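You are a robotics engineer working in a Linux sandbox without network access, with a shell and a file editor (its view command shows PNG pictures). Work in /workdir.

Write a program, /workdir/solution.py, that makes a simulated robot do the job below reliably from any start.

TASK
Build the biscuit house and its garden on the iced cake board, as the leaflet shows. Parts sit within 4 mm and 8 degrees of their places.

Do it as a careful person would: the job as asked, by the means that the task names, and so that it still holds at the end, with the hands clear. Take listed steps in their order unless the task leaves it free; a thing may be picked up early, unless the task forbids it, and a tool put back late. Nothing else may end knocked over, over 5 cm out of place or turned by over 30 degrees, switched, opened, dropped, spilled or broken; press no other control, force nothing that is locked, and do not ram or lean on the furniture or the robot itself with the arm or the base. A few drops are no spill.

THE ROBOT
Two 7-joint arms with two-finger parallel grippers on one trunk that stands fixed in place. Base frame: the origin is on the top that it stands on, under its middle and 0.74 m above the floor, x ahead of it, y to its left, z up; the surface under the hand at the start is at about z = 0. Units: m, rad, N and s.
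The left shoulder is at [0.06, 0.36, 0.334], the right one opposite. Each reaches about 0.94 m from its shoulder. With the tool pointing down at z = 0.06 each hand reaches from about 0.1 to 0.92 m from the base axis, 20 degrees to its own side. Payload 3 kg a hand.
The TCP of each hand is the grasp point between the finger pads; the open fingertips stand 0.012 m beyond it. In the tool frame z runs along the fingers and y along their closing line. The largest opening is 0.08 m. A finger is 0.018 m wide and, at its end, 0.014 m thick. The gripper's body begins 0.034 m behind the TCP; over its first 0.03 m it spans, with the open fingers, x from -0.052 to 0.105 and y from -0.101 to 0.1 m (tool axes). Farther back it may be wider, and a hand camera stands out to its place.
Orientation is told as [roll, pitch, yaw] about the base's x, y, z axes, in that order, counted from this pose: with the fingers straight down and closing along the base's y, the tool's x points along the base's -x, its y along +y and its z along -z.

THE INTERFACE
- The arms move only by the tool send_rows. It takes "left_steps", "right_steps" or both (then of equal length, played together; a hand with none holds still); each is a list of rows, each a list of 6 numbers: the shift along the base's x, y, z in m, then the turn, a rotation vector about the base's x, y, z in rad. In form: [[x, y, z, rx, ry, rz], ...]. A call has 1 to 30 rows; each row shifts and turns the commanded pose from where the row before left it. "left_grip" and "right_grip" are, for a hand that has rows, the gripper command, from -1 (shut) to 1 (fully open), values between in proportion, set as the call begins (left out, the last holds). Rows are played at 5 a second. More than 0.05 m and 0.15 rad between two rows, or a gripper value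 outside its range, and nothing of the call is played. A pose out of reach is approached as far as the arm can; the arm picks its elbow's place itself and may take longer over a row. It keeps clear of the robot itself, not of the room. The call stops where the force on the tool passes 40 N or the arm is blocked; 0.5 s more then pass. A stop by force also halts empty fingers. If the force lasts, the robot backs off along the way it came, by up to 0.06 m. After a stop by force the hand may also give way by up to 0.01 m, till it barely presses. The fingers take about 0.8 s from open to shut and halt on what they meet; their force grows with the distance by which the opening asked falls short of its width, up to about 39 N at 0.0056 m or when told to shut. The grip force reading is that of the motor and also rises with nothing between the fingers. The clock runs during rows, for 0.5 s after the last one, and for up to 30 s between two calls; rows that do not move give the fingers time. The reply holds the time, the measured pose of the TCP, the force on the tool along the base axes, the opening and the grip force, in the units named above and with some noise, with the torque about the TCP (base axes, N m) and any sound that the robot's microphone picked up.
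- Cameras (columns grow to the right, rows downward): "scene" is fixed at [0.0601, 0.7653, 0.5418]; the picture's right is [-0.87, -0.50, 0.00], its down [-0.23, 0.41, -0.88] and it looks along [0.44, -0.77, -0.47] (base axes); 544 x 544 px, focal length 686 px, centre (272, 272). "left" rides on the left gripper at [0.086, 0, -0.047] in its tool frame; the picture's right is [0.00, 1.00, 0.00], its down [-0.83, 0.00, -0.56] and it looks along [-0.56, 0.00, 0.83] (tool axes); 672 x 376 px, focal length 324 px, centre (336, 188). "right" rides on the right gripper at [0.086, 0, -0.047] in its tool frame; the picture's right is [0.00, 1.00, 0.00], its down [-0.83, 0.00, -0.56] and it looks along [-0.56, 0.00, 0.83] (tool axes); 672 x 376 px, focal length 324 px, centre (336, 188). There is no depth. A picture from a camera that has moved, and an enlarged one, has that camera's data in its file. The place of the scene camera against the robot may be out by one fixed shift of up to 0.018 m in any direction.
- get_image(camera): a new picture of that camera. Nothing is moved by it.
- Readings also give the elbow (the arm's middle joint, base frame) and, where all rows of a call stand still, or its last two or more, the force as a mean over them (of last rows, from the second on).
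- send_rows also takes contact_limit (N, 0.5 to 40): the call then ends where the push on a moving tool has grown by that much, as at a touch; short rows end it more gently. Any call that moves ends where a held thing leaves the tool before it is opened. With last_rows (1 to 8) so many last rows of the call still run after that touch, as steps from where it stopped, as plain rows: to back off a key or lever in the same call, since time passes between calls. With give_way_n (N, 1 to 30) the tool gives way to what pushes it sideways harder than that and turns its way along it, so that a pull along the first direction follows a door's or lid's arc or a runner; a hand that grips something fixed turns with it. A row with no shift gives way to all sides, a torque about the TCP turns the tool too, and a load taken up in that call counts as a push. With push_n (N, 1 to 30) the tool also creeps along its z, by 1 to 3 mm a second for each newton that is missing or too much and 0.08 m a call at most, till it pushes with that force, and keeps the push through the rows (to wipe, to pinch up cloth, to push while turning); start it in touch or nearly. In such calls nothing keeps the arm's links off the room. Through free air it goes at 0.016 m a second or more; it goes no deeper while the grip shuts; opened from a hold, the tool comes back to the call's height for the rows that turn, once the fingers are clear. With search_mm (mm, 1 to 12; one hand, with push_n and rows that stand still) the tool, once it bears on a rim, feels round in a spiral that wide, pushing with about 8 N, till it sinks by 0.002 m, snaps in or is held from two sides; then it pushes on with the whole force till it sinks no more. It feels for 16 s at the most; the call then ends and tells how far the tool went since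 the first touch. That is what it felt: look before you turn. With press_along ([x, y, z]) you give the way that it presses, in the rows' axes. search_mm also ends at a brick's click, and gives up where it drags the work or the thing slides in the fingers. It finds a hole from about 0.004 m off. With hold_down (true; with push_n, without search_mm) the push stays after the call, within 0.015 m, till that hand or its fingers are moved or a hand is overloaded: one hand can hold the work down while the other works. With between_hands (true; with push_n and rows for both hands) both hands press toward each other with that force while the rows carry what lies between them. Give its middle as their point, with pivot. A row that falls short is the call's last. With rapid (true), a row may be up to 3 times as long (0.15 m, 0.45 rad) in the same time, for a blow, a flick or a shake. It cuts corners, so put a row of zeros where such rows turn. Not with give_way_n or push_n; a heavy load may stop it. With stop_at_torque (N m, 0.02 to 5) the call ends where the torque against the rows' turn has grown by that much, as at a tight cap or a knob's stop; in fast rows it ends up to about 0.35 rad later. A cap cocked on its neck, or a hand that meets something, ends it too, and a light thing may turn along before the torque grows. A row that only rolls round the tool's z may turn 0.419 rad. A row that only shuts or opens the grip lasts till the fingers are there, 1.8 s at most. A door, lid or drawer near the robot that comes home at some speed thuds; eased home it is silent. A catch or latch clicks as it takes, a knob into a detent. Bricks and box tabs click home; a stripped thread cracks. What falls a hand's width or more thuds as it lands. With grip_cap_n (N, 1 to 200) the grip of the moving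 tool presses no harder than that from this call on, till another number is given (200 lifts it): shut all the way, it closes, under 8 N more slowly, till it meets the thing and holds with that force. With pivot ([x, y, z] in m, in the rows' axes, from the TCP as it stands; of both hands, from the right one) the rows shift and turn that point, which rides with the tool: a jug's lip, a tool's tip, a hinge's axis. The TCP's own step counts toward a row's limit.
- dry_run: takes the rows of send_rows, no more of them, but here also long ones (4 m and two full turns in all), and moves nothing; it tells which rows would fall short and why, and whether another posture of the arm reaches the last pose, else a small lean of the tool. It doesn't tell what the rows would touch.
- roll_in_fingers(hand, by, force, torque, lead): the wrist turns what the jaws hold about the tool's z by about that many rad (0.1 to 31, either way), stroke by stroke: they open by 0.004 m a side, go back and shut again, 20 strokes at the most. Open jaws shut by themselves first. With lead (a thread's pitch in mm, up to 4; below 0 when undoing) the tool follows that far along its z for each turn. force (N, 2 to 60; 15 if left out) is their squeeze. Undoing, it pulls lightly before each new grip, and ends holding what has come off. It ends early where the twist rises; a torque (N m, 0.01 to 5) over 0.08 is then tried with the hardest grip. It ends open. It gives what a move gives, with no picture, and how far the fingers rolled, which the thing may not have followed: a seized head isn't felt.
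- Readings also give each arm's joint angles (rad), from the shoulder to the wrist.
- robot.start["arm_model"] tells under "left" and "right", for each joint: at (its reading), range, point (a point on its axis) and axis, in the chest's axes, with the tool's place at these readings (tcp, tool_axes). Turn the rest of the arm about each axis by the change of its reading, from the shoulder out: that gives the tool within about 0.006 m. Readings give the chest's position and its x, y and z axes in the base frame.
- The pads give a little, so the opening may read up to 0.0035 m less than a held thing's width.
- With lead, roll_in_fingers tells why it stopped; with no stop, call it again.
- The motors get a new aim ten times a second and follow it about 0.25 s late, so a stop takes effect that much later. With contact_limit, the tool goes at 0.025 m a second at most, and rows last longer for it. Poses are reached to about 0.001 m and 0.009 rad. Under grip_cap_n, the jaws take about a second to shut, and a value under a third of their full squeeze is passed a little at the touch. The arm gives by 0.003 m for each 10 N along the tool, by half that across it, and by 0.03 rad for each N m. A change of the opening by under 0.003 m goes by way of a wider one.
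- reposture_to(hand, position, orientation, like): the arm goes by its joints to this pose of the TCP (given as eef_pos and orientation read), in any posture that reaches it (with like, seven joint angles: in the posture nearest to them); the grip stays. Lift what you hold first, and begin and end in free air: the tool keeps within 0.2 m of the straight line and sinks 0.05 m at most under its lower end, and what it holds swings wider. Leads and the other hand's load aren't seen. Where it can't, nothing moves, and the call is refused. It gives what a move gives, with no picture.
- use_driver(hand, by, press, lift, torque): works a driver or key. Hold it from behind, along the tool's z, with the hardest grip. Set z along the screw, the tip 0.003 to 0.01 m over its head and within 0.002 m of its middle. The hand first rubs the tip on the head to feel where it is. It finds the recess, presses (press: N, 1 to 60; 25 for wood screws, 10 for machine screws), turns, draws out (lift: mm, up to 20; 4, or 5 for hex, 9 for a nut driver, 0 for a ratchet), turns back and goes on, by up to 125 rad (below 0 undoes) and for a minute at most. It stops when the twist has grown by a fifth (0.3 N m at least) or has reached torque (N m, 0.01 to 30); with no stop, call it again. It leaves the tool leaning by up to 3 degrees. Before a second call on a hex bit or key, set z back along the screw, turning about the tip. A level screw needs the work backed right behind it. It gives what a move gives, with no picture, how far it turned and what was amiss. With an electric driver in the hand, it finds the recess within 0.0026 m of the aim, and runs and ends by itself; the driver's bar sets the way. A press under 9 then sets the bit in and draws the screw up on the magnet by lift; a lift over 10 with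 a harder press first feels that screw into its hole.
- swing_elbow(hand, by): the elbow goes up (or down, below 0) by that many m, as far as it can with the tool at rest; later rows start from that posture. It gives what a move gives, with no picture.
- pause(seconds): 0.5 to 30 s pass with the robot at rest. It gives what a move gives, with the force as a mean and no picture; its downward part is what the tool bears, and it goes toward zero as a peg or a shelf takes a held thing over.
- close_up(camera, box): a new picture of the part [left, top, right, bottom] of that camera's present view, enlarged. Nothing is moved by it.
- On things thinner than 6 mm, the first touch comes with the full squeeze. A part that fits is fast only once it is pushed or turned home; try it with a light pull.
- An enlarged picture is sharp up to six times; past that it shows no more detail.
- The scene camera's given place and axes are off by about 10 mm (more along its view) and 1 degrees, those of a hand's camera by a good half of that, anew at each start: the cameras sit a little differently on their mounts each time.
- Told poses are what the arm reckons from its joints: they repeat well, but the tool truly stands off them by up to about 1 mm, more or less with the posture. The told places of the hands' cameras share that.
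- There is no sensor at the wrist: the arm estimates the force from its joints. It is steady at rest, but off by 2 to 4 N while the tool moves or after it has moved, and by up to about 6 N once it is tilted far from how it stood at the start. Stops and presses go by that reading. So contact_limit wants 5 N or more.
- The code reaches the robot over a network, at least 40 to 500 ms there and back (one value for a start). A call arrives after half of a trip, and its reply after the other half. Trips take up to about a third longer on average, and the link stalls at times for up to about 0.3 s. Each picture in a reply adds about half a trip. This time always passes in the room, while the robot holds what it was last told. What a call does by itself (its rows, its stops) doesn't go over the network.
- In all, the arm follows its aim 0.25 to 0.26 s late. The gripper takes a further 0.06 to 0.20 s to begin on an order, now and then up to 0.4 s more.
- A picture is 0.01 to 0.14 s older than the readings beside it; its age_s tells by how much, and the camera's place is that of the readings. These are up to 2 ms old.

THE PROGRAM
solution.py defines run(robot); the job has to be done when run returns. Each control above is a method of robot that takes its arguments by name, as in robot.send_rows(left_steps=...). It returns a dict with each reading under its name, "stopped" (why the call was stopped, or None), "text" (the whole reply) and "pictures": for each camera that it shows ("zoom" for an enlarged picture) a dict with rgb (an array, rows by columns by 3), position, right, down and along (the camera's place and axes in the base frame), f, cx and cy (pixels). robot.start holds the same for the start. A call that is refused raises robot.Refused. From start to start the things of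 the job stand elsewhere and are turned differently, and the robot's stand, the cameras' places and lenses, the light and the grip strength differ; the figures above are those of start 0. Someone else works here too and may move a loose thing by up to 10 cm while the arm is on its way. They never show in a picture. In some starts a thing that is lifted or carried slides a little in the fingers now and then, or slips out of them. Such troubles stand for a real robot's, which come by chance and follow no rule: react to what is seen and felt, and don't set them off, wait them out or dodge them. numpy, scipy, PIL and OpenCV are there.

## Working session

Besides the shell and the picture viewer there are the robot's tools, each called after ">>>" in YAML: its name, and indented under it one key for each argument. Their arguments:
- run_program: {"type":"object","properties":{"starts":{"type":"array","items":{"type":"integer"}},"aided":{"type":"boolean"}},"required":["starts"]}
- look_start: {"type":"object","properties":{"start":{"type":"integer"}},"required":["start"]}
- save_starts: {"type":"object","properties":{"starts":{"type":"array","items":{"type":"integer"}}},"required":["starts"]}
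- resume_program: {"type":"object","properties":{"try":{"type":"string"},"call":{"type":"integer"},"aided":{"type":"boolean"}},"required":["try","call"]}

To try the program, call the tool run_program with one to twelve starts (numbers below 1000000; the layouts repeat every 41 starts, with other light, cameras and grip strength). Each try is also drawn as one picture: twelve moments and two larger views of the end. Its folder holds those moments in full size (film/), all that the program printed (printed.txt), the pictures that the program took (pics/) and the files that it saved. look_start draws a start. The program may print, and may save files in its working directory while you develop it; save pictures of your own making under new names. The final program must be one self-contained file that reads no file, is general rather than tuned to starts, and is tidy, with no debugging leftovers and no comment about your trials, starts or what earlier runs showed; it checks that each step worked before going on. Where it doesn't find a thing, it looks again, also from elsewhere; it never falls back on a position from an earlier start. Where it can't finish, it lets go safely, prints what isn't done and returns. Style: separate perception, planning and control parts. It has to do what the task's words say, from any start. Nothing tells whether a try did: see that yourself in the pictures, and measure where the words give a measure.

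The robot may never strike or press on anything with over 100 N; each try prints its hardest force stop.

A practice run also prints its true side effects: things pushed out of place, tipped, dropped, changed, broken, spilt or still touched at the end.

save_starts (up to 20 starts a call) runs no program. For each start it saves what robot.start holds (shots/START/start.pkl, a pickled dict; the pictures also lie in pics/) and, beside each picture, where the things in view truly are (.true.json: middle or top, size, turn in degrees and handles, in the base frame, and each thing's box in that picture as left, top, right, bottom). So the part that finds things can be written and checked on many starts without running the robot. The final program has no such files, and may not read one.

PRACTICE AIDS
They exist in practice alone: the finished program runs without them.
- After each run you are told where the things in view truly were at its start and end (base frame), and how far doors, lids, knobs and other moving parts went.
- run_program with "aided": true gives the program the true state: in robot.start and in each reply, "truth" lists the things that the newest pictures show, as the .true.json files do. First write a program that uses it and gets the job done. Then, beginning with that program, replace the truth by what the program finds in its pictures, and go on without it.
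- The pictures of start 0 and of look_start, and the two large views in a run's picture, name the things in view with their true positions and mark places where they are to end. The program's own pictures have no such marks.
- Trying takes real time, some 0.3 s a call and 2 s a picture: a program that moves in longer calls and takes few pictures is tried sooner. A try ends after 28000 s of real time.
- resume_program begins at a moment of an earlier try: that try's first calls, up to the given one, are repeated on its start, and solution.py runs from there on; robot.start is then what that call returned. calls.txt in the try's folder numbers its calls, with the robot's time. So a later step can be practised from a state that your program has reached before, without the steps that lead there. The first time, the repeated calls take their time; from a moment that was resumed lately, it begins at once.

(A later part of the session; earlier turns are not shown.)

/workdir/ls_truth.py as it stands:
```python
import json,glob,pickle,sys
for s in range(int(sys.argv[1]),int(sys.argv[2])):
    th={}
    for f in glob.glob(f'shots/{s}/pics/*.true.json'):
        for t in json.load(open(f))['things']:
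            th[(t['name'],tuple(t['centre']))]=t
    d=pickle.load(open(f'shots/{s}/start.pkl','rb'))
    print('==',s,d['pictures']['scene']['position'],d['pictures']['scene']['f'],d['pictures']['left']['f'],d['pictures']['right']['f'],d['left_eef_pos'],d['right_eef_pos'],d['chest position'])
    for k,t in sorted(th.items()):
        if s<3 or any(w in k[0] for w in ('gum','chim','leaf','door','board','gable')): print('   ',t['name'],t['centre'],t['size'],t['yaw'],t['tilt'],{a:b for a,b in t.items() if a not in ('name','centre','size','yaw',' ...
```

```bash
cd /workdir; python3 ls_truth.py 20 44 | grep -v gable | cut -c1-150;  python3 ls_truth.py 82 84 | grep -v gable | cut -c1-150
python3 -c "
import pickle,numpy as np
from PIL import Image
for k in range(3):
    ims=[pickle.load(open(f'shots/{s}/start.pkl','rb'))['pictures']['scene']['rgb'] for s in range(k*12,k*12+12)]
    print([i.shape for i in ims])
    W=Image.new('RGB',(4*500,3*500))
    for i,im in enumerate(ims):
        I=Image.fromarray(im); I.thumbnail((500,500)); W.paste(I,((i%4)*500,(i//4)*500))
    W.save(f'/tmp/sc{k}.png')
"
```

```text
== 20 [ 0.0486 -0.0109  1.0187] 637.5 324.5 324.5 [0.6673, 0.0351, 0.3437] [0.3623, -0.3227, 0.2629] [-0.0001, -0.0, 0.334]
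    biscuit chimney [0.533, -0.158, 0.021] [0.038, 0.024, 0.042] 110.0 0 {}
    biscuit door [0.305, -0.24, 0.032] [0.03, 0.006, 0.045] -90.0 0 {}
    purple gumdrop [0.181, -0.277, 0.01] [0.019, 0.019, 0.019] -127.0 0 {}
    yellow gumdrop [0.295, -0.287, 0.02] [0.019, 0.019, 0.019] 92.0 0 {}
== 21 [0.191  0.629  0.3689] 635.3 324.5 324.5 [0.5554, -0.0665, 0.2883] [0.2892, -0.4338, 0.358] [-0.0, -0.0001, 0.3341]
    biscuit chimney [0.183, -0.26, 0.021] [0.038, 0.024, 0.042] 73.0 0 {}
    biscuit door [0.305, -0.44, 0.032] [0.03, 0.006, 0.045] -90.0 0 {}
    purple gumdrop [0.159, -0.531, 0.009] [0.019, 0.019, 0.019] -93.0 96 {}
    yellow gumdrop [0.521, -0.592, 0.01] [0.019, 0.019, 0.019] 38.0 0 {}
== 22 [-0.0116  0.0076  1.0113] 559.5 324.5 324.5 [0.6003, 0.1624, 0.2707] [0.5911, -0.3048, 0.3484] [-0.0, -0.0001, 0.3341]
    biscuit chimney [0.211, -0.363, 0.025] [0.038, 0.024, 0.042] -12.0 17 {}
    biscuit door [0.305, -0.24, 0.032] [0.03, 0.006, 0.045] -90.0 0 {}
    purple gumdrop [0.55, -0.174, 0.01] [0.019, 0.019, 0.019] -109.0 0 {}
    yellow gumdrop [0.171, -0.294, 0.01] [0.019, 0.019, 0.019] -125.0 0 {}
== 23 [0.2012 0.7707 0.5075] 579.5 324.5 324.5 [0.5865, 0.2384, 0.2668] [0.4705, -0.3037, 0.3346] [0.0001, 0.0, 0.3338]
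    biscuit chimney [0.142, -0.226, 0.021] [0.038, 0.024, 0.042] 89.0 0 {}
    biscuit door [0.305, -0.24, 0.032] [0.03, 0.006, 0.045] -90.0 0 {}
    purple gumdrop [0.153, 0.028, 0.01] [0.019, 0.019, 0.019] 116.0 0 {}
    yellow gumdrop [0.204, -0.128, 0.01] [0.019, 0.019, 0.019] 32.0 0 {}
== 24 [-0.2294  0.2741  0.6718] 620.9 324.5 324.5 [0.5854, -0.0304, 0.3186] [0.3175, -0.4609, 0.3581] [0.0, 0.0, 0.3338]
    biscuit chimney [0.523, -0.344, 0.021] [0.038, 0.024, 0.042] -8.0 0 {}
    biscuit door [0.305, -0.44, 0.032] [0.03, 0.006, 0.045] -90.0 0 {}
    biscuit house leaflet [0.62, -0.015, 0.133] [0.42, 0.193, 0.265] -90.0 0 {}
== 25 [0.1702 0.6769 0.7043] 592.5 324.5 324.5 [0.5716, 0.0423, 0.3308] [0.4663, -0.3096, 0.3172] [0.0, -0.0, 0.3341]
    biscuit chimney [0.261, -0.409, 0.025] [0.038, 0.024, 0.042] -125.0 17 {}
    biscuit door [0.305, -0.24, 0.032] [0.03, 0.006, 0.045] -90.0 0 {}
    purple gumdrop [0.537, -0.377, 0.01] [0.019, 0.019, 0.019] -160.0 0 {}
    yellow gumdrop [0.169, -0.123, 0.01] [0.019, 0.019, 0.019] 30.0 0 {}
== 26 [0.1055 0.7055 0.6276] 639.8 324.5 324.5 [0.6126, 0.1177, 0.295] [0.4698, -0.3041, 0.2959] [-0.0, 0.0, 0.3341]
    biscuit chimney [0.146, -0.162, 0.021] [0.038, 0.024, 0.042] -30.0 0 {}
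    biscuit door [0.305, -0.24, 0.032] [0.03, 0.006, 0.045] -90.0 0 {}
    purple gumdrop [0.182, -0.236, 0.01] [0.019, 0.019, 0.019] -71.0 0 {}
    yellow gumdrop [0.468, -0.415, 0.01] [0.019, 0.019, 0.019] 5.0 0 {}
== 27 [0.0894 0.0213 1.0432] 463.1 324.5 324.5 [0.6808, 0.1335, 0.3426] [0.4647, -0.3223, 0.2537] [-0.0001, 0.0, 0.3342]
    biscuit chimney [0.24, -0.452, 0.031] [0.038, 0.024, 0.042] 144.0 0 {}
    biscuit door [0.305, -0.29, 0.032] [0.03, 0.006, 0.045] -90.0 0 {}
    purple gumdrop [0.177, -0.096, 0.01] [0.019, 0.019, 0.019] 6.0 0 {}
    yellow gumdrop [0.51, -0.253, 0.01] [0.019, 0.019, 0.019] -157.0 0 {}
== 28 [-0.0095 -0.3872  1.0452] 492.4 324.5 324.5 [0.4847, -0.02, 0.253] [0.3771, -0.4639, 0.3066] [-0.0001, 0.0001, 0.3341]
    biscuit chimney [0.543, -0.522, 0.021] [0.038, 0.024, 0.042] 82.0 0 {}
    orange gumdrop [0.142, -0.53, 0.01] [0.019, 0.019, 0.019] 117.0 0 {}
    purple gumdrop [0.259, -0.62, 0.01] [0.019, 0.019, 0.019] 65.0 0 {}
    yellow gumdrop [0.382, -0.655, 0.009] [0.019, 0.019, 0.019] -152.0 96 {}
== 29 [-0.2167 -0.0427  1.3425] 747.3 324.5 324.5 [0.5529, 0.0868, 0.348] [0.4593, -0.3154, 0.2948] [-0.0001, -0.0001, 0.334]
    biscuit chimney [0.304, -0.438, 0.021] [0.038, 0.024, 0.042] -117.0 0 {}
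    biscuit door [0.305, -0.24, 0.032] [0.03, 0.006, 0.045] -90.0 0 {}
    purple gumdrop [0.453, -0.422, 0.01] [0.019, 0.019, 0.019] 65.0 0 {}
    yellow gumdrop [0.56, -0.34, 0.01] [0.019, 0.019, 0.019] -60.0 0 {}
== 30 [ 0.0104 -0.0268  1.0019] 527.5 324.5 324.5 [0.5791, -0.0049, 0.3391] [0.3566, -0.4322, 0.3142] [-0.0, -0.0001, 0.3338]
    biscuit door [0.305, -0.34, 0.032] [0.03, 0.006, 0.045] -90.0 0 {}
    orange gumdrop [0.145, -0.262, 0.01] [0.019, 0.019, 0.019] -5.0 0 {}
    purple gumdrop [0.522, -0.363, 0.01] [0.019, 0.019, 0.019] -108.0 0 {}
    yellow gumdrop [0.203, -0.192, 0.01] [0.019, 0.019, 0.019] 155.0 0 {}
== 31 [-0.0811 -0.0193  0.8662] 236.1 324.5 324.5 [0.5796, -0.1136, 0.345] [0.3355, -0.3503, 0.3443] [0.0001, 0.0, 0.3341]
    biscuit chimney [0.544, -0.238, 0.021] [0.038, 0.024, 0.042] 87.0 0 {}
    biscuit door [0.305, -0.34, 0.032] [0.03, 0.006, 0.045] -90.0 0 {}
    yellow gumdrop [0.33, -0.517, 0.01] [0.019, 0.019, 0.019] 95.0 0 {}
== 32 [ 1.0000e-03 -3.5900e-02  1.0233e+00] 549.9 324.5 324.5 [0.5687, 0.1461, 0.3113] [0.5307, -0.2603, 0.346] [-0.0002, 0.0002, 0.3341]
    biscuit chimney [0.192, -0.406, 0.021] [0.038, 0.024, 0.042] 170.0 0 {}
    biscuit door [0.305, -0.24, 0.032] [0.03, 0.006, 0.045] -90.0 0 {}
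    purple gumdrop [0.172, 0.066, 0.01] [0.019, 0.019, 0.019] 67.0 0 {}
    yellow gumdrop [0.386, -0.377, 0.02] [0.019, 0.019, 0.019] -179.0 0 {}
== 33 [0.134  0.6534 0.6081] 686.8 324.5 324.5 [0.561, 0.0286, 0.3222] [0.3642, -0.405, 0.2591] [-0.0001, 0.0002, 0.334]
    biscuit chimney [0.16, -0.227, 0.021] [0.038, 0.024, 0.042] 49.0 0 {}
    biscuit door [0.305, -0.34, 0.032] [0.03, 0.006, 0.045] -90.0 0 {}
    purple gumdrop [0.179, -0.143, 0.01] [0.019, 0.019, 0.019] 8.0 0 {}
    yellow gumdrop [0.537, -0.304, 0.01] [0.019, 0.019, 0.019] 72.0 0 {}
== 34 [-0.2303  0.2666  0.7212] 633.2 324.5 324.5 [0.5547, -0.0738, 0.267] [0.3315, -0.4959, 0.2523] [-0.0001, -0.0001, 0.334]
    biscuit chimney [0.251, -0.508, 0.031] [0.038, 0.024, 0.042] -141.0 0 {}
    biscuit door [0.305, -0.44, 0.032] [0.03, 0.006, 0.045] -90.0 0 {}
    biscuit house leaflet [0.62, -0.015, 0.133] [0.42, 0.193, 0.265] -90.0 0 {}
    iced cake board [0.355, -0.204, 0.021] [0.321, 0.24, 0.023] -90.0 0 {}
== 35 [0.1112 0.6786 0.6844] 653.4 324.5 324.5 [0.5562, 0.0637, 0.2774] [0.3779, -0.3039, 0.3201] [-0.0, -0.0, 0.3338]
    biscuit chimney [0.258, -0.388, 0.031] [0.038, 0.024, 0.042] -86.0 0 {}
    biscuit door [0.305, -0.24, 0.032] [0.03, 0.006, 0.045] -90.0 0 {}
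    purple gumdrop [0.397, -0.456, 0.009] [0.019, 0.019, 0.019] 22.0 96 {}
    yellow gumdrop [0.512, -0.367, 0.01] [0.019, 0.019, 0.019] 21.0 0 {}
== 36 [ 0.0832 -0.015   1.0507] 628.3 324.5 324.5 [0.6399, 0.1778, 0.3051] [0.3688, -0.3154, 0.3008] [0.0, 0.0, 0.334]
    biscuit chimney [0.434, -0.443, 0.021] [0.038, 0.024, 0.042] 15.0 0 {}
    biscuit door [0.305, -0.24, 0.032] [0.03, 0.006, 0.045] -90.0 0 {}
    purple gumdrop [0.163, -0.224, 0.01] [0.019, 0.019, 0.019] 157.0 0 {}
    yellow gumdrop [0.191, 0.016, 0.01] [0.019, 0.019, 0.019] 135.0 0 {}
== 37 [ 0.0771 -0.0807  1.0208] 576.9 324.5 324.5 [0.6488, 0.1401, 0.3111] [0.4907, -0.3067, 0.2857] [0.0, 0.0002, 0.3341]
    biscuit chimney [0.157, -0.23, 0.021] [0.038, 0.024, 0.042] -81.0 0 {}
    biscuit door [0.305, -0.24, 0.032] [0.03, 0.006, 0.045] -90.0 0 {}
    purple gumdrop [0.181, -0.234, 0.01] [0.019, 0.019, 0.019] -117.0 180 {}
    yellow gumdrop [0.324, -0.196, 0.02] [0.019, 0.019, 0.019] -98.0 0 {}
== 38 [0.0648 0.0317 1.0423] 571.0 324.5 324.5 [0.6308, 0.0405, 0.2681] [0.4677, -0.3076, 0.2837] [0.0001, -0.0001, 0.3341]
    biscuit chimney [0.561, -0.314, 0.021] [0.038, 0.024, 0.042] 55.0 0 {}
    biscuit door [0.305, -0.24, 0.032] [0.03, 0.006, 0.045] -90.0 0 {}
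    purple gumdrop [0.433, -0.456, 0.009] [0.019, 0.019, 0.019] -178.0 96 {}
    yellow gumdrop [0.201, -0.087, 0.01] [0.019, 0.019, 0.019] -155.0 0 {}
== 39 [-0.0825  0.0012  0.8632] 211.6 324.5 324.5 [0.6524, 0.0312, 0.3496] [0.3713, -0.3129, 0.3404] [-0.0001, -0.0, 0.334]
    biscuit chimney [0.545, -0.217, 0.021] [0.038, 0.024, 0.042] 8.0 0 {}
    biscuit door [0.305, -0.24, 0.032] [0.03, 0.006, 0.045] -90.0 0 {}
    purple gumdrop [0.356, -0.417, 0.01] [0.019, 0.019, 0.019] -153.0 0 {}
    yellow gumdrop [0.547, -0.262, 0.009] [0.019, 0.019, 0.019] -86.0 96 {}
== 40 [-0.0811 -0.0063  0.8644] 232.0 324.5 324.5 [0.5468, 0.0085, 0.2856] [0.3409, -0.3451, 0.339] [-0.0001, 0.0, 0.3341]
    biscuit chimney [0.183, -0.29, 0.021] [0.038, 0.024, 0.042] -20.0 0 {}
    biscuit door [0.305, -0.24, 0.032] [0.03, 0.006, 0.045] -90.0 0 {}
    purple gumdrop [0.282, -0.447, 0.01] [0.019, 0.019, 0.019] 117.0 0 {}
    yellow gumdrop [0.508, -0.25, 0.01] [0.019, 0.019, 0.019] 9.0 0 {}
== 41 [0.188  0.7059 0.658 ] 645.1 324.5 324.5 [0.6329, 0.1308, 0.329] [0.3579, -0.3282, 0.2758] [-0.0, 0.0, 0.334]
    biscuit chimney [0.17, -0.22, 0.021] [0.038, 0.024, 0.042] -153.0 0 {}
    biscuit door [0.305, -0.24, 0.032] [0.03, 0.006, 0.045] -90.0 0 {}
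    purple gumdrop [0.507, -0.389, 0.01] [0.019, 0.019, 0.019] 66.0 0 {}
    yellow gumdrop [0.194, -0.137, 0.01] [0.019, 0.019, 0.019] -126.0 0 {}
== 42 [0.1085 0.0136 1.0468] 514.7 324.5 324.5 [0.6251, 0.1781, 0.3149] [0.4696, -0.2749, 0.3527] [0.0001, 0.0001, 0.334]
    biscuit chimney [0.278, -0.443, 0.021] [0.038, 0.024, 0.042] -91.0 0 {}
    biscuit door [0.305, -0.24, 0.032] [0.03, 0.006, 0.045] -90.0 0 {}
    purple gumdrop [0.168, -0.126, 0.01] [0.019, 0.019, 0.019] 170.0 0 {}
    yellow gumdrop [0.181, -0.377, 0.01] [0.019, 0.019, 0.019] 38.0 0 {}
== 43 [0.1672 0.7747 0.5153] 675.1 324.5 324.5 [0.6516, 0.0859, 0.2644] [0.471, -0.3119, 0.3272] [-0.0, 0.0001, 0.334]
    biscuit chimney [0.327, -0.369, 0.031] [0.038, 0.024, 0.042] 86.0 0 {}
    biscuit door [0.305, -0.24, 0.032] [0.03, 0.006, 0.045] -90.0 0 {}
    purple gumdrop [0.541, -0.224, 0.01] [0.019, 0.019, 0.019] 117.0 0 {}
    yellow gumdrop [0.472, -0.435, 0.01] [0.019, 0.019, 0.019] -117.0 0 {}
== 82 [0.1056 0.6725 0.7409] 692.7 324.5 324.5 [0.522, 0.0893, 0.3526] [0.4091, -0.3211, 0.3399] [0.0001, 0.0001, 0.334]
    biscuit chimney [0.17, -0.22, 0.021] [0.038, 0.024, 0.042] -153.0 0 {}
    biscuit door [0.305, -0.24, 0.032] [0.03, 0.006, 0.045] -90.0 0 {}
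    purple gumdrop [0.507, -0.389, 0.01] [0.019, 0.019, 0.019] 66.0 0 {}
    yellow gumdrop [0.194, -0.137, 0.01] [0.019, 0.019, 0.019] -126.0 0 {}
== 83 [0.0074 0.0441 1.0448] 561.0 324.5 324.5 [0.5511, 0.0998, 0.279] [0.387, -0.2926, 0.3202] [0.0001, 0.0002, 0.334]
    biscuit chimney [0.278, -0.443, 0.021] [0.038, 0.024, 0.042] -91.0 0 {}
    biscuit door [0.305, -0.24, 0.032] [0.03, 0.006, 0.045] -90.0 0 {}
    purple gumdrop [0.168, -0.126, 0.01] [0.019, 0.019, 0.019] 170.0 0 {}
    yellow gumdrop [0.181, -0.377, 0.01] [0.019, 0.019, 0.019] 38.0 0 {}
[(544, 544, 3), (544, 544, 3), (544, 544, 3), (544, 544, 3), (544, 544, 3), (544, 544, 3), (544, 544, 3), (544, 544, 3), (544, 544, 3), (544, 544, 3), (544, 544, 3), (544, 544, 3)]
[(544, 544, 3), (544, 544, 3), (544, 544, 3), (544, 544, 3), (544, 544, 3), (544, 544, 3), (544, 544, 3), (544, 544, 3), (544, 544, 3), (544, 544, 3), (544, 544, 3), (544, 544, 3)]
[(544, 544, 3), (544, 544, 3), (544, 544, 3), (544, 544, 3), (544, 544, 3), (544, 544, 3), (544, 544, 3), (544, 544, 3), (544, 544, 3), (544, 544, 3), (544, 544, 3), (544, 544, 3)]
```

View /tmp/sc0.png

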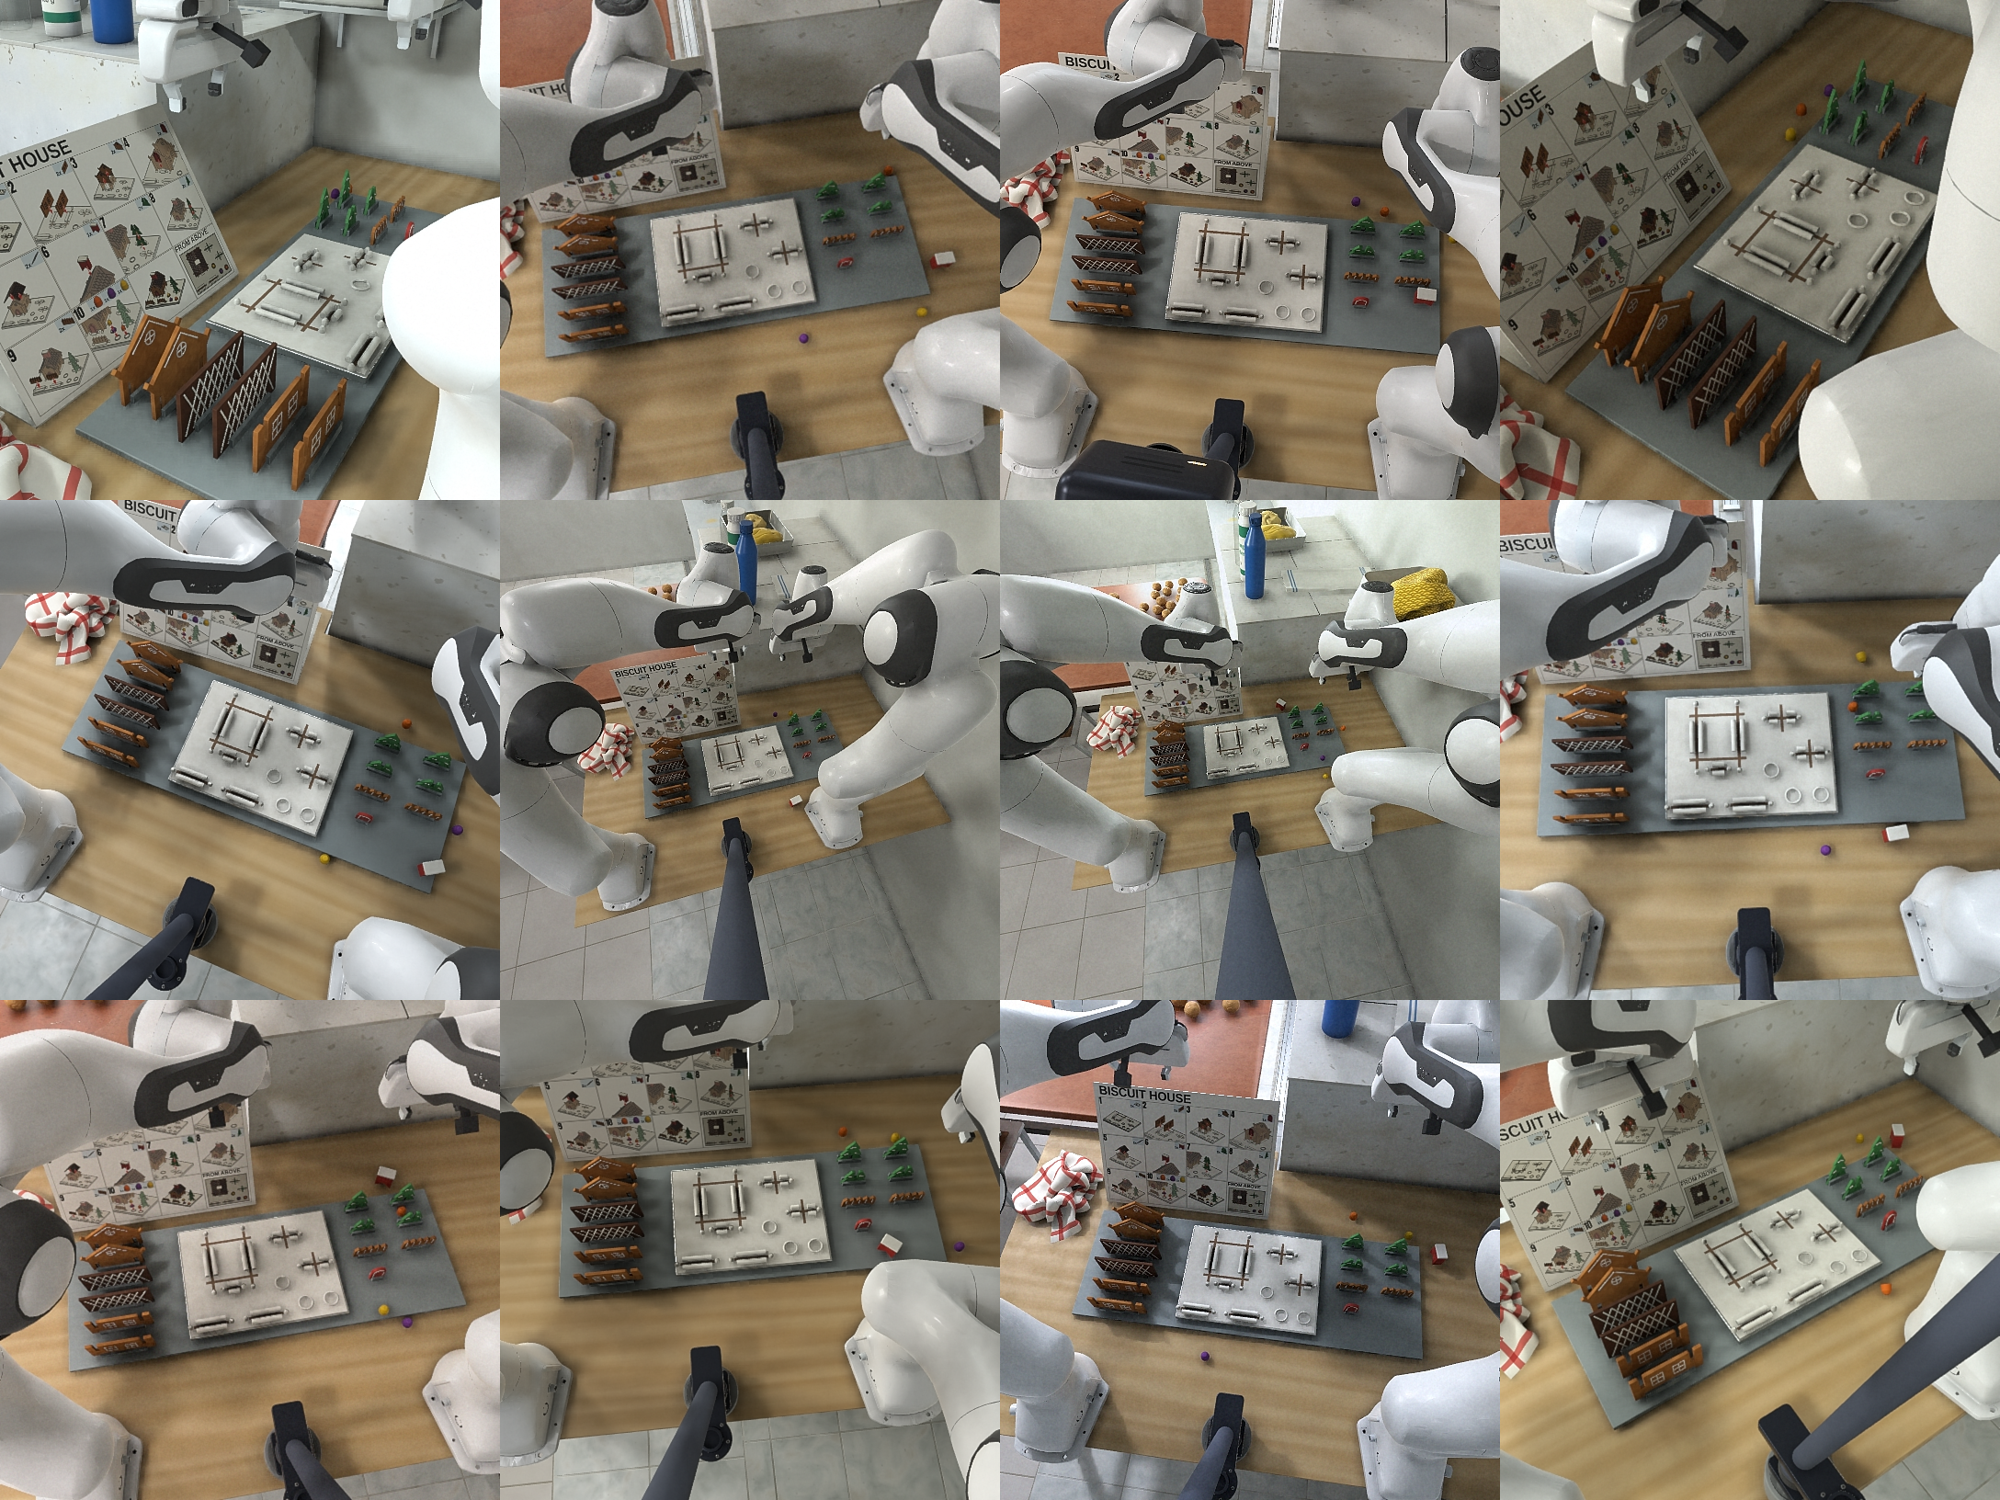

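View /tmp/sc1.png

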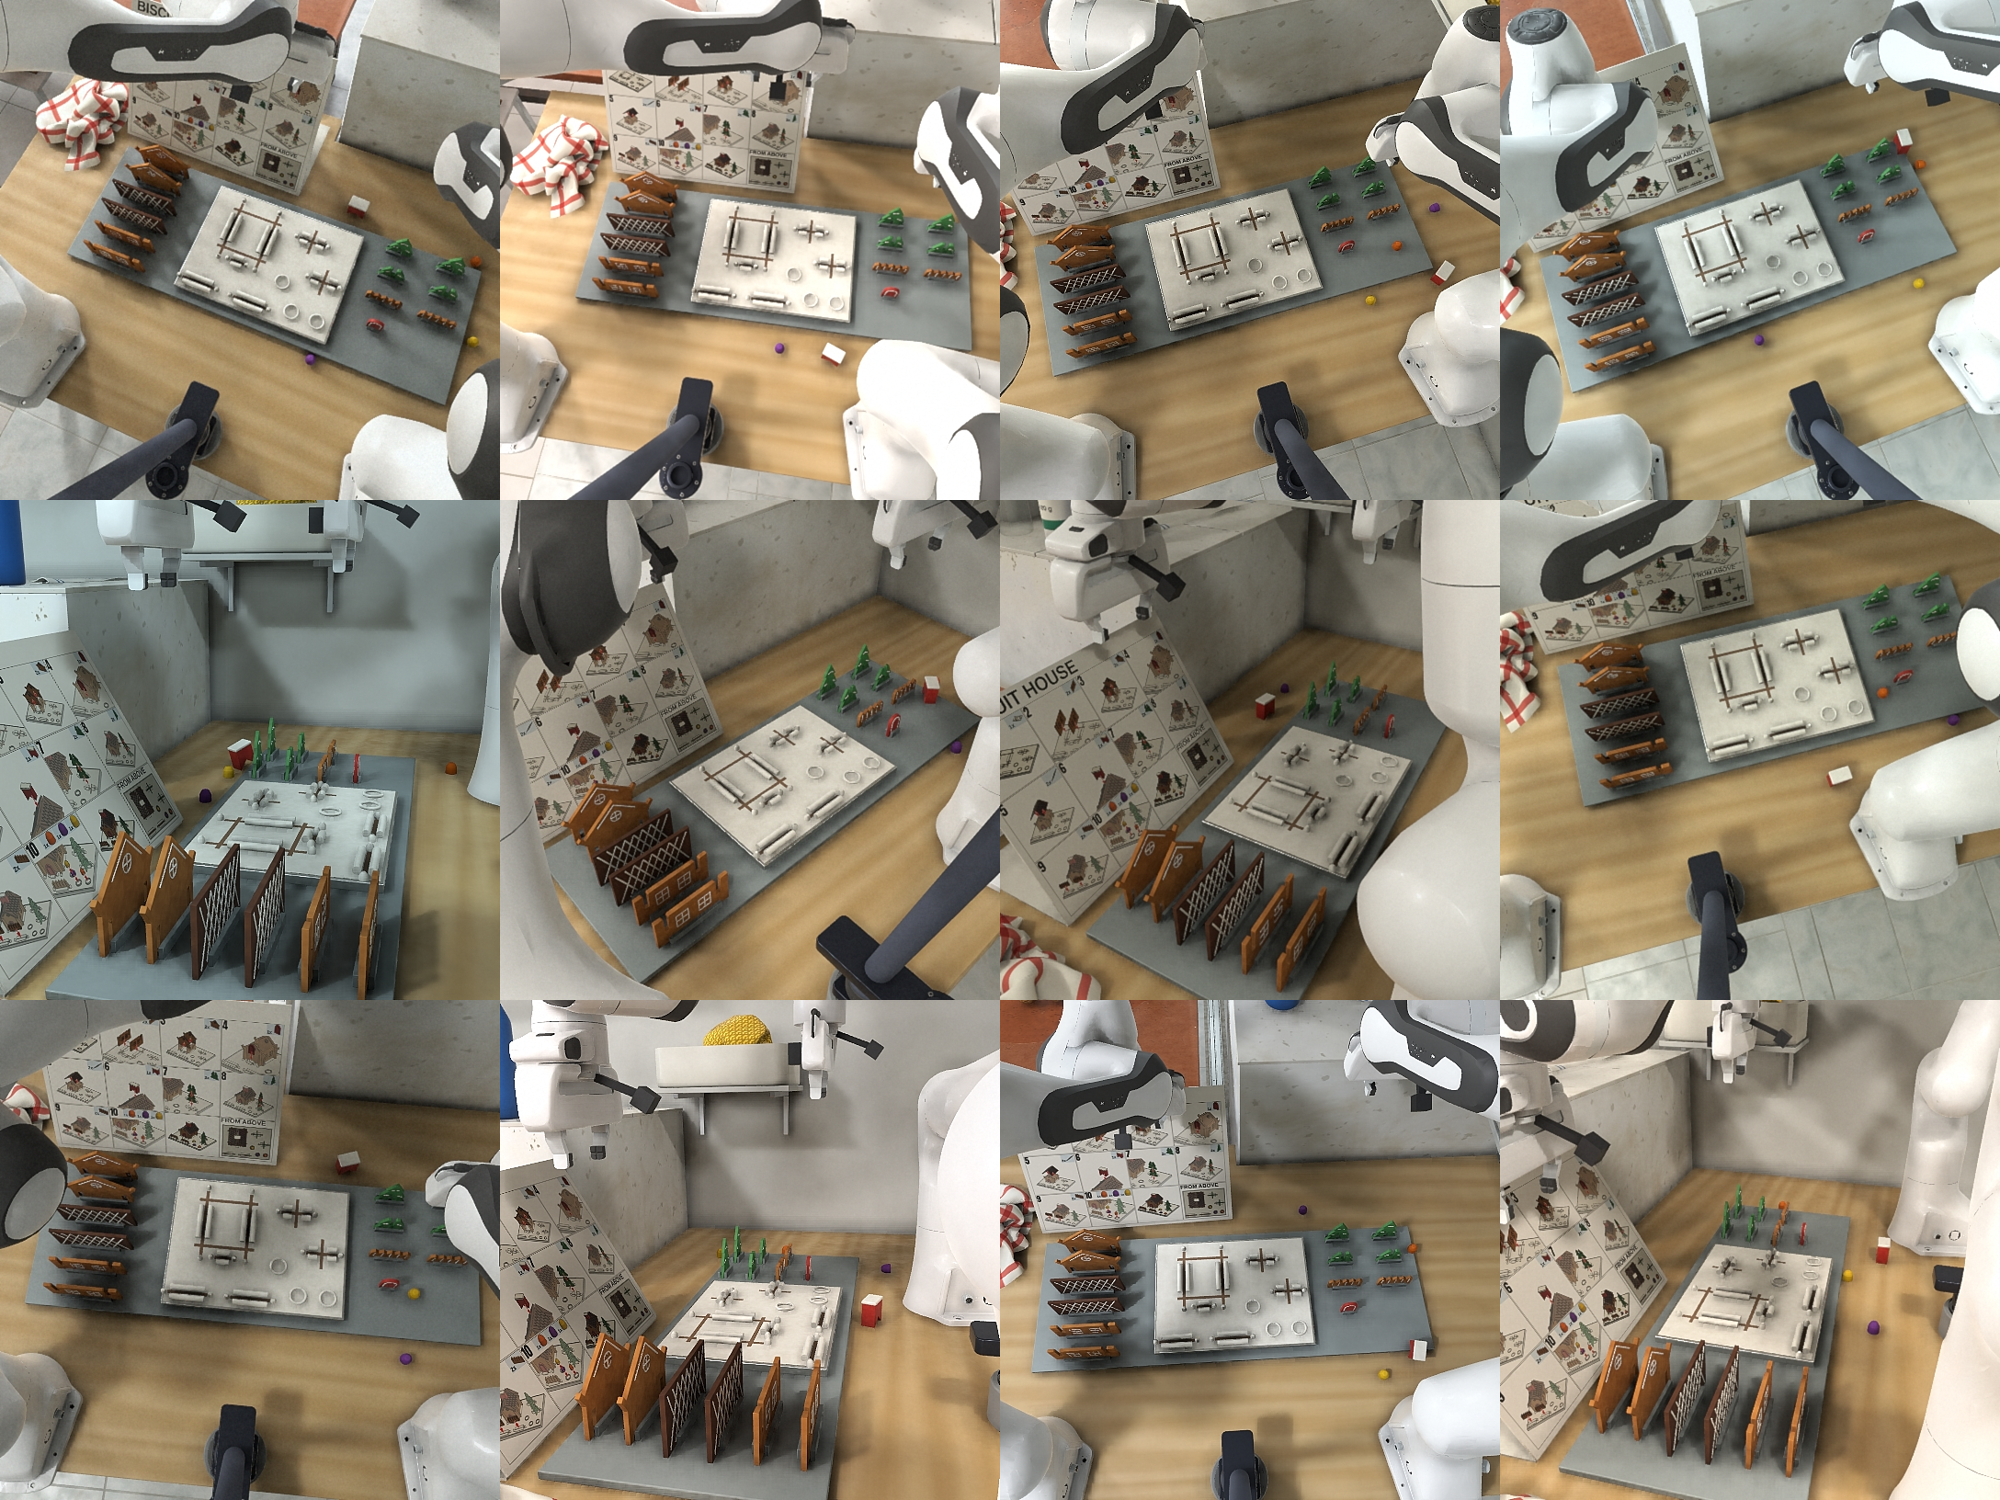

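```bash
mkdir -p /workdir/dev; cd /workdir; cat > dev/base0.py <<'E'
import numpy as np, pickle, time, os
from scipy.spatial.transform import Rotation as Rot
R0 = np.diag([-1., 1., -1.])
def ori(r=0., p=0., y=0.):
    return Rot.from_euler('xyz', [r, p, y]).as_matrix() @ R0
CAM_P = np.array([0.086, 0, -0.047])
class Bot:
    def __init__(s, robot):
        s.r = robot; s.last = robot.start
    def pose(s, h):
        return np.array(s.last[h + '_eef_pos']), ori(*s.last[h + '_orientation'])
    def upd(s, o):
        s.last = {**s.last, **o}; return o
    def move(s, h, p=None, R=None, grip=None, v=0.045, w=0.14, still=0, **kw):
        p0, Rc = s.pose(h)
        p = p0 if p is None else np.array(p, float); R = Rc if R is None else R
        d = p - p0; rv = Rot.from_matrix(R @ Rc.T).as_rotvec()
        n = int(max(1, np.ceil(np.linalg.norm(d) / v), np.ceil(np.linalg.norm(rv) / w)))
        rows = [list(map(float, np.r_[d, rv] / n))] * n + [[0.] * 6] * still
        while rows:
            a = {h + '_steps': rows[:30], **kw}; rows = rows[30:]
            if grip is not None: a[h + '_grip'] = grip
            o = s.upd(s.r.send_rows(**a))
            if o['stopped']: print('STOP', o['stopped']); break
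        return o
    def cam_at(s, h, c, R, **kw):
        return s.move(h, np.array(c) - R @ CAM_P, R, **kw)
E
cat dev/base0.py - > solution.py <<'E'
def run(robot):
    b = Bot(robot)
    print(os.getcwd(), [a for a in dir(robot) if not a.startswith('_')])
    print(robot.start.get('truth'))
    o = b.move('left', [0.45, 0.19, 0.33])
    print(o['text'], o.keys(), o['pictures'].keys())
    o = b.cam_at('left', [0.33, 0.2, 0.27], ori(0, -0.5, 0))
    print(o['text'])
    o = robot.get_image(camera='left'); print(o['text'], o.keys())
    for j in range(3):
        for i in range(4):
            x = 95 + i * 118; y = 20 + j * 100
            o = robot.close_up(camera='left', box=[x - 6, y - 6, x + 130, y + 112])
    print(o['text'], {k: (v if k != 'rgb' else v.shape) for k, v in o['pictures']['zoom'].items()})
    b.move('left', [0.35, 0.35, 0.33], ori())
    b.cam_at('right', [0.33, 0.0, 0.30], ori(0, 0.5, 0))
    o = robot.get_image(camera='right'); print(o.get('truth'))
    o = robot.close_up(camera='right', box=[120, 30, 552, 346])
E
```

```text
(no output)
```

>>> run_program:
  starts: [0]
  aided: true

```text
start 0: the program ran to its end; ended at 10 s after 19 calls; force stops 0; side effects: none; picture: runs/006_start0/film.png
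truly, at the start (base frame, m): biscuit wall middle [0.24, 0.285, 0.039], turned -90.0 degrees; biscuit roof middle [0.332, 0.285, 0.045], turned -90.0 degrees; biscuit gable middle [0.424, 0.285, 0.06], turned -90.0 degrees; biscuit fence middle [0.36, -0.24, 0.027], turned -90.0 degrees; short tree half middle [0.415, -0.24, 0.034], turned -90.0 degrees; tall tree half middle [0.47, -0.24, 0.048], turned -90.0 degrees; biscuit wall middle [0.286, 0.285, 0.039], turned -90.0 degrees; biscuit roof middle [0.378, 0.285, 0.045], turned -90.0 degrees; biscuit gable middle [0.47, 0.285, 0.06], turned -90.0 degrees; biscuit fence middle [0.36, -0.345, 0.027], turned -90.0 degrees; short tree half middle [0.415, -0.345, 0.034], turned -90.0 degrees; tall tree half middle [0.47, -0.345, 0.048], turned -90.0 degrees; biscuit door middle [0.305, -0.24, 0.032], turned -90.0 degrees; purple gumdrop middle [0.507, -0.389, 0.01], turned 66.0 degrees; orange gumdrop middle [0.496, -0.431, 0.01], turned -63.0 degrees; biscuit house leaflet middle [0.622, 0.198, 0.133], turned -93.0 degrees
truly, at the end (base frame, m): biscuit wall middle [0.24, 0.285, 0.039], turned -90.0 degrees; biscuit roof middle [0.332, 0.285, 0.045], turned -90.0 degrees; biscuit gable middle [0.424, 0.285, 0.06], turned -90.0 degrees; biscuit fence middle [0.36, -0.24, 0.027], turned -90.0 degrees; short tree half middle [0.415, -0.24, 0.034], turned -90.0 degrees; tall tree half middle [0.47, -0.24, 0.048], turned -90.0 degrees; biscuit wall middle [0.286, 0.285, 0.039], turned -90.0 degrees; biscuit roof middle [0.378, 0.285, 0.045], turned -90.0 degrees; biscuit gable middle [0.47, 0.285, 0.06], turned -90.0 degrees; biscuit fence middle [0.36, -0.345, 0.027], turned -90.0 degrees; short tree half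 middle [0.415, -0.345, 0.034], turned -90.0 degrees; tall tree half middle [0.47, -0.345, 0.048], turned -90.0 degrees; biscuit door middle [0.305, -0.24, 0.032], turned -90.0 degrees; yellow gumdrop middle [0.194, -0.137, 0.01], turned -126.0 degrees; purple gumdrop middle [0.507, -0.389, 0.01], turned 66.0 degrees; iced cake board middle [0.355, -0.004, 0.021], turned -90.0 degrees
.    ,  0.0014]), 'down': array([ 4.604e-01, -5.000e-04,  8.877e-01]), 'along': array([ 0.8877,  0.0021, -0.4604]), 'f': 1034.0, 'cx': -221.6, 'cy': -82.8, 'age_s': 0.027, 'rgb': (376, 672, 3)}
[{'name': 'biscuit wall', 'centre': [0.24, 0.285, 0.039], 'size': [0.124, 0.006, 0.058], 'yaw': -90.0, 'tilt': 0, 'foot_top_z': [0.01, 0.068]}, {'name': 'biscuit roof', 'centre': [0.332, 0.285, 0.045], 'size': [0.134, 0.006, 0.07], 'yaw': -90.0, 'tilt': 0, 'foot_top_z': [0.01, 0.08]}, {'name': 'biscuit gable', 'centre': [0.424, 0.285, 0.06], 'size': [0.132, 0.006, 0.1], 'yaw': -90.0, 'tilt': 0, 'foot_top_z': [0.01, 0.11]}, {'name': 'biscuit fence', 'centre': [0.36, -0.24, 0.027], 'size': [0.07, 0.006, 0.034], 'yaw': -90.0, 'tilt': 0, 'foot_top_z': [0.01, 0.044]}, {'name': 'short tree half', 'centre': [0.415, -0.24, 0.034], 'size': [0.056, 0.006, 0.048], 'yaw': -90.0, 'tilt': 0, 'foot_top_z': [0.01, 0.058]}, {'name': 'tall tree half', 'centre': [0.47, -0.24, 0.048], 'size': [0.056, 0.006, 0.075], 'yaw': -90.0, 'tilt': 0, 'foot_top_z': [0.01, 0.085]}, {'name': 'biscuit wall', 'centre': [0.286, 0.285, 0.039], 'size': [0.124, 0.006, 0.058], 'yaw': -90.0, 'tilt': 0, 'foot_top_z': [0.01, 0.068]}, {'name': 'biscuit roof', 'centre': [0.378, 0.285, 0.045], 'size': [0.134, 0.006, 0.07], 'yaw': -90.0, 'tilt': 0, 'foot_top_z': [0.01, 0.08]}, {'name': 'biscuit gable', 'centre': [0.47, 0.285, 0.06], 'size': [0.132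, 0.006, 0.1], 'yaw': -90.0, 'tilt': 0, 'foot_top_z': [0.01, 0.11]}, {'name': 'biscuit fence', 'centre': [0.36, -0.345, 0.027], 'size': [0.07, 0.006, 0.034], 'yaw': -90.0, 'tilt': 0, 'foot_top_z': [0.01, 0.044]}, {'name': 'short tree half', 'centre': [0.415, -0.345, 0.034], 'size': [0.056, 0.006, 0.048], 'yaw': -90.0, 'tilt': 0, 'foot_top_z': [0.01, 0.058]}, {'name': 'tall tree half', 'centre': [0.47, -0.345, 0.048], 'size': [0.056, 0.006, 0.075], 'yaw': -90.0, 'tilt': 0, 'foot_top_z': [0.01, 0.085]}, {'name': 'biscuit door', 'centre': [0.305, -0.24, 0.032], 'size': [0.03, 0.006, 0.045], 'yaw': -90.0, 'tilt': 0, 'foot_top_z': [0.01, 0.055]}, {'name': 'yellow gumdrop', 'centre': [0.194, -0.137, 0.01], 'size': [0.019, 0.019, 0.019], 'yaw': -126.0, 'tilt': 0, 'foot_top_z': [0.0, 0.019]}, {'name': 'purple gumdrop', 'centre': [0.507, -0.389, 0.01], 'size': [0.019, 0.019, 0.019], 'yaw': 66.0, 'tilt': 0, 'foot_top_z': [0.0, 0.019]}, {'name': 'iced cake board', 'centre': [0.355, -0.004, 0.021], 'size': [0.321, 0.24, 0.023], 'yaw': -90.0, 'tilt': 0, 'foot_top_z': [0.01, 0.033]}]
```

```bash
cd /workdir/runs/006_start0; ls -R . | head -80; cat calls.txt; cut -c1-400 printed.txt
```

```text
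.:
calls.txt
film
film.png
pics
printed.txt
solution.py

./film:
00_0s.png
01_0s.png
02_0s.png
03_5s.png
04_5s.png
05_5s.png
06_5s.png
07_5s.png
08_5s.png
09_10s.png
10_10s.png
11_10s.png

./pics:
000_left.json
000_left.png
000_right.json
000_right.png
000_scene.json
000_scene.png
003_left.json
003_left.png
004_zoom.json
004_zoom.png
005_zoom.json
005_zoom.png
006_zoom.json
006_zoom.png
007_zoom.json
007_zoom.png
008_zoom.json
008_zoom.png
009_zoom.json
009_zoom.png
010_zoom.json
010_zoom.png
011_zoom.json
011_zoom.png
012_zoom.json
012_zoom.png
014_zoom.json
014_zoom.png
015_zoom.json
015_zoom.png
016_zoom.json
016_zoom.png
019_right.json
019_right.png
020_zoom.json
020_zoom.png
1 1.6 s send_rows
2 3.0 s send_rows
3 3.2 s get_image
4 3.4 s close_up
5 3.6 s close_up
6 3.9 s close_up
7 4.1 s close_up
8 4.3 s close_up
9 4.5 s close_up
10 4.7 s close_up
11 5.0 s close_up
12 5.2 s close_up
13 5.4 s close_up
14 5.6 s close_up
15 5.8 s close_up
16 7.5 s send_rows
17 9.7 s send_rows
18 9.9 s get_image
19 10.1 s close_up
/workdir/runs/006_start0 ['Refused', 'start']
[{'name': 'biscuit wall', 'centre': [0.24, 0.285, 0.039], 'size': [0.124, 0.006, 0.058], 'yaw': -90.0, 'tilt': 0, 'foot_top_z': [0.01, 0.068]}, {'name': 'biscuit roof', 'centre': [0.332, 0.285, 0.045], 'size': [0.134, 0.006, 0.07], 'yaw': -90.0, 'tilt': 0, 'foot_top_z': [0.01, 0.08]}, {'name': 'biscuit gable', 'centre': [0.424, 0.285, 0.06], 'size': [0.132, 0.006, 0.1], 'yaw': -90.0, 'tilt': 0, 'f
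clock: 1.6
left_eef_pos: [0.4499, 0.1899, 0.3299]
left_orientation: [-0.004, -0.002, 0.002]
left_ft_force: [0.8, 0.3, 3.0]
left_ft_torque: [0.09, 0.26, -0.11]
left_gripper_width: 0.08
left_finger_force: 0.0
left_joint angles: [0.428, -0.368, -0.016, 2.466, -0.003, 1.04, 0.415]
left_elbow: [0.027, 0.3761, 0.6589]
right_eef_pos: [0.3668, -0.3177, 0.3505]
right_orientation: [0.0, 0.0, 0.0]
right_ft_force: [-1.0, 0.9, -0.9]
right_ft_torque: [-0.11, -0.08, -0.11]
right_gripper_width: 0.08
right_finger_force: 0.1
right_joint angles: [0.047, -0.794, 0.079, 2.719, 0.059, 1.215, 0.08]
right_elbow: [-0.1082, -0.3609, 0.614]
left joints allow a turn about the tool's z of: [4.887, -1.745]
chest position: [-0.0001, 0.0001, 0.334]
chest axes: [[1.0, 0.0001, 0.0], [-0.0001, 1.0, 0.0], [0.0, 0.0, 1.0]] dict_keys(['stopped', 'text', 'clock', 'left_eef_pos', 'left_orientation', 'left_ft_force', 'left_ft_torque', 'left_gripper_width', 'left_finger_force', 'left_joint angles', 'left_elbow', 'right_eef_pos', 'right_orientation', 'right_ft_force', 'right_ft_torque', 'right_gripper_width', 'right_finger_force', 'right_joint angles',
clock: 3.0
left_eef_pos: [0.4285, 0.1999, 0.27]
left_orientation: [0.002, -0.498, 0.002]
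left_ft_force: [-1.5, 0.8, 1.6]
left_ft_torque: [0.02, 0.12, 0.22]
left_gripper_width: 0.08
left_finger_force: 0.0
left_joint angles: [0.225, -0.529, 0.209, 2.92, -0.335, 0.302, 0.733]
left_elbow: [-0.0312, 0.3631, 0.648]
right_eef_pos: [0.3668, -0.3178, 0.3505]
right_orientation: [0.0, 0.0, 0.0]
right_ft_force: [-0.8, 3.2, -0.5]
right_ft_torque: [-0.5, 0.08, -0.15]
right_gripper_width: 0.08
right_finger_force: 0.1
right_joint angles: [0.047, -0.794, 0.079, 2.721, 0.059, 1.215, 0.08]
right_elbow: [-0.1082, -0.3609, 0.614]
left joints allow a turn about the tool's z of: [4.887, -2.443]
chest position: [-0.0001, 0.0002, 0.334]
chest axes: [[1.0, 0.0, 0.0], [0.0, 1.0, -0.0001], [0.0, 0.0001, 1.0]]
taken dict_keys(['stopped', 'text', 'taken', 'truth', 'pictures'])
3.19 times; it has an f, cx and cy of its own {'position': array([0.3304, 0.1993, 0.2709]), 'right': array([-0.0016,  1.    ,  0.0014]), 'down': array([ 4.604e-01, -5.000e-04,  8.877e-01]), 'along': array([ 0.8877,  0.0021, -0.4604]), 'f': 1034.0, 'cx': -221.6, 'cy': -82.8, 'age_s': 0.027, 'rgb': (376, 672, 3)}
[{'name': 'biscuit wall', 'centre': [0.24, 0.285, 0.039], 'size': [0.124, 0.006, 0.058], 'yaw': -90.0, 'tilt': 0, 'foot_top_z': [0.01, 0.068]}, {'name': 'biscuit roof', 'centre': [0.332, 0.285, 0.045], 'size': [0.134, 0.006, 0.07], 'yaw': -90.0, 'tilt': 0, 'foot_top_z': [0.01, 0.08]}, {'name': 'biscuit gable', 'centre': [0.424, 0.285, 0.06], 'size': [0.132, 0.006, 0.1], 'yaw': -90.0, 'tilt': 0, 'f
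```

View /workdir/runs/006_start0/film.png

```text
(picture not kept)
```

```bash
cd /workdir; cat > mont.py <<'E'
import sys
from PIL import Image, ImageDraw
def mont(files,out,cols=3,rot=False,scale=1.0):
    ims=[Image.open(f).convert('RGB') if isinstance(f,str) else Image.fromarray(f) for f in files]
    if rot: ims=[i.rotate(180) for i in ims]
    if scale!=1: ims=[i.resize((int(i.width*scale),int(i.height*scale)),Image.LANCZOS) for i in ims]
    w=max(i.width for i in ims);h=max(i.height for i in ims)
    W=Image.new('RGB',(w*min(cols,len(ims)),h*((len(ims)+cols-1)//cols)))
    for k,i in enumerate(ims):
        if isinstance(files[k],str): ImageDraw.Draw(i).text((3,3),'/'.join(files[k].split('/')[-3::2]),fill=(255,0,255))
        W.paste(i,((k%cols)*w,(k//cols)*h))
    W.save(out)
if __name__=='__main__':
    mont(sys.argv[5:],sys.argv[1],int(sys.argv[2]),int(sys.argv[3]),float(sys.argv[4]))
E
python3 mont.py /tmp/a.png 1 1 2 runs/006_start0/pics/003_left.png; python3 mont.py /tmp/b.png 3 1 1 $(ls -r runs/006_start0/pics/0{0,1}*zoom.png)
```

```text
(no output)
```

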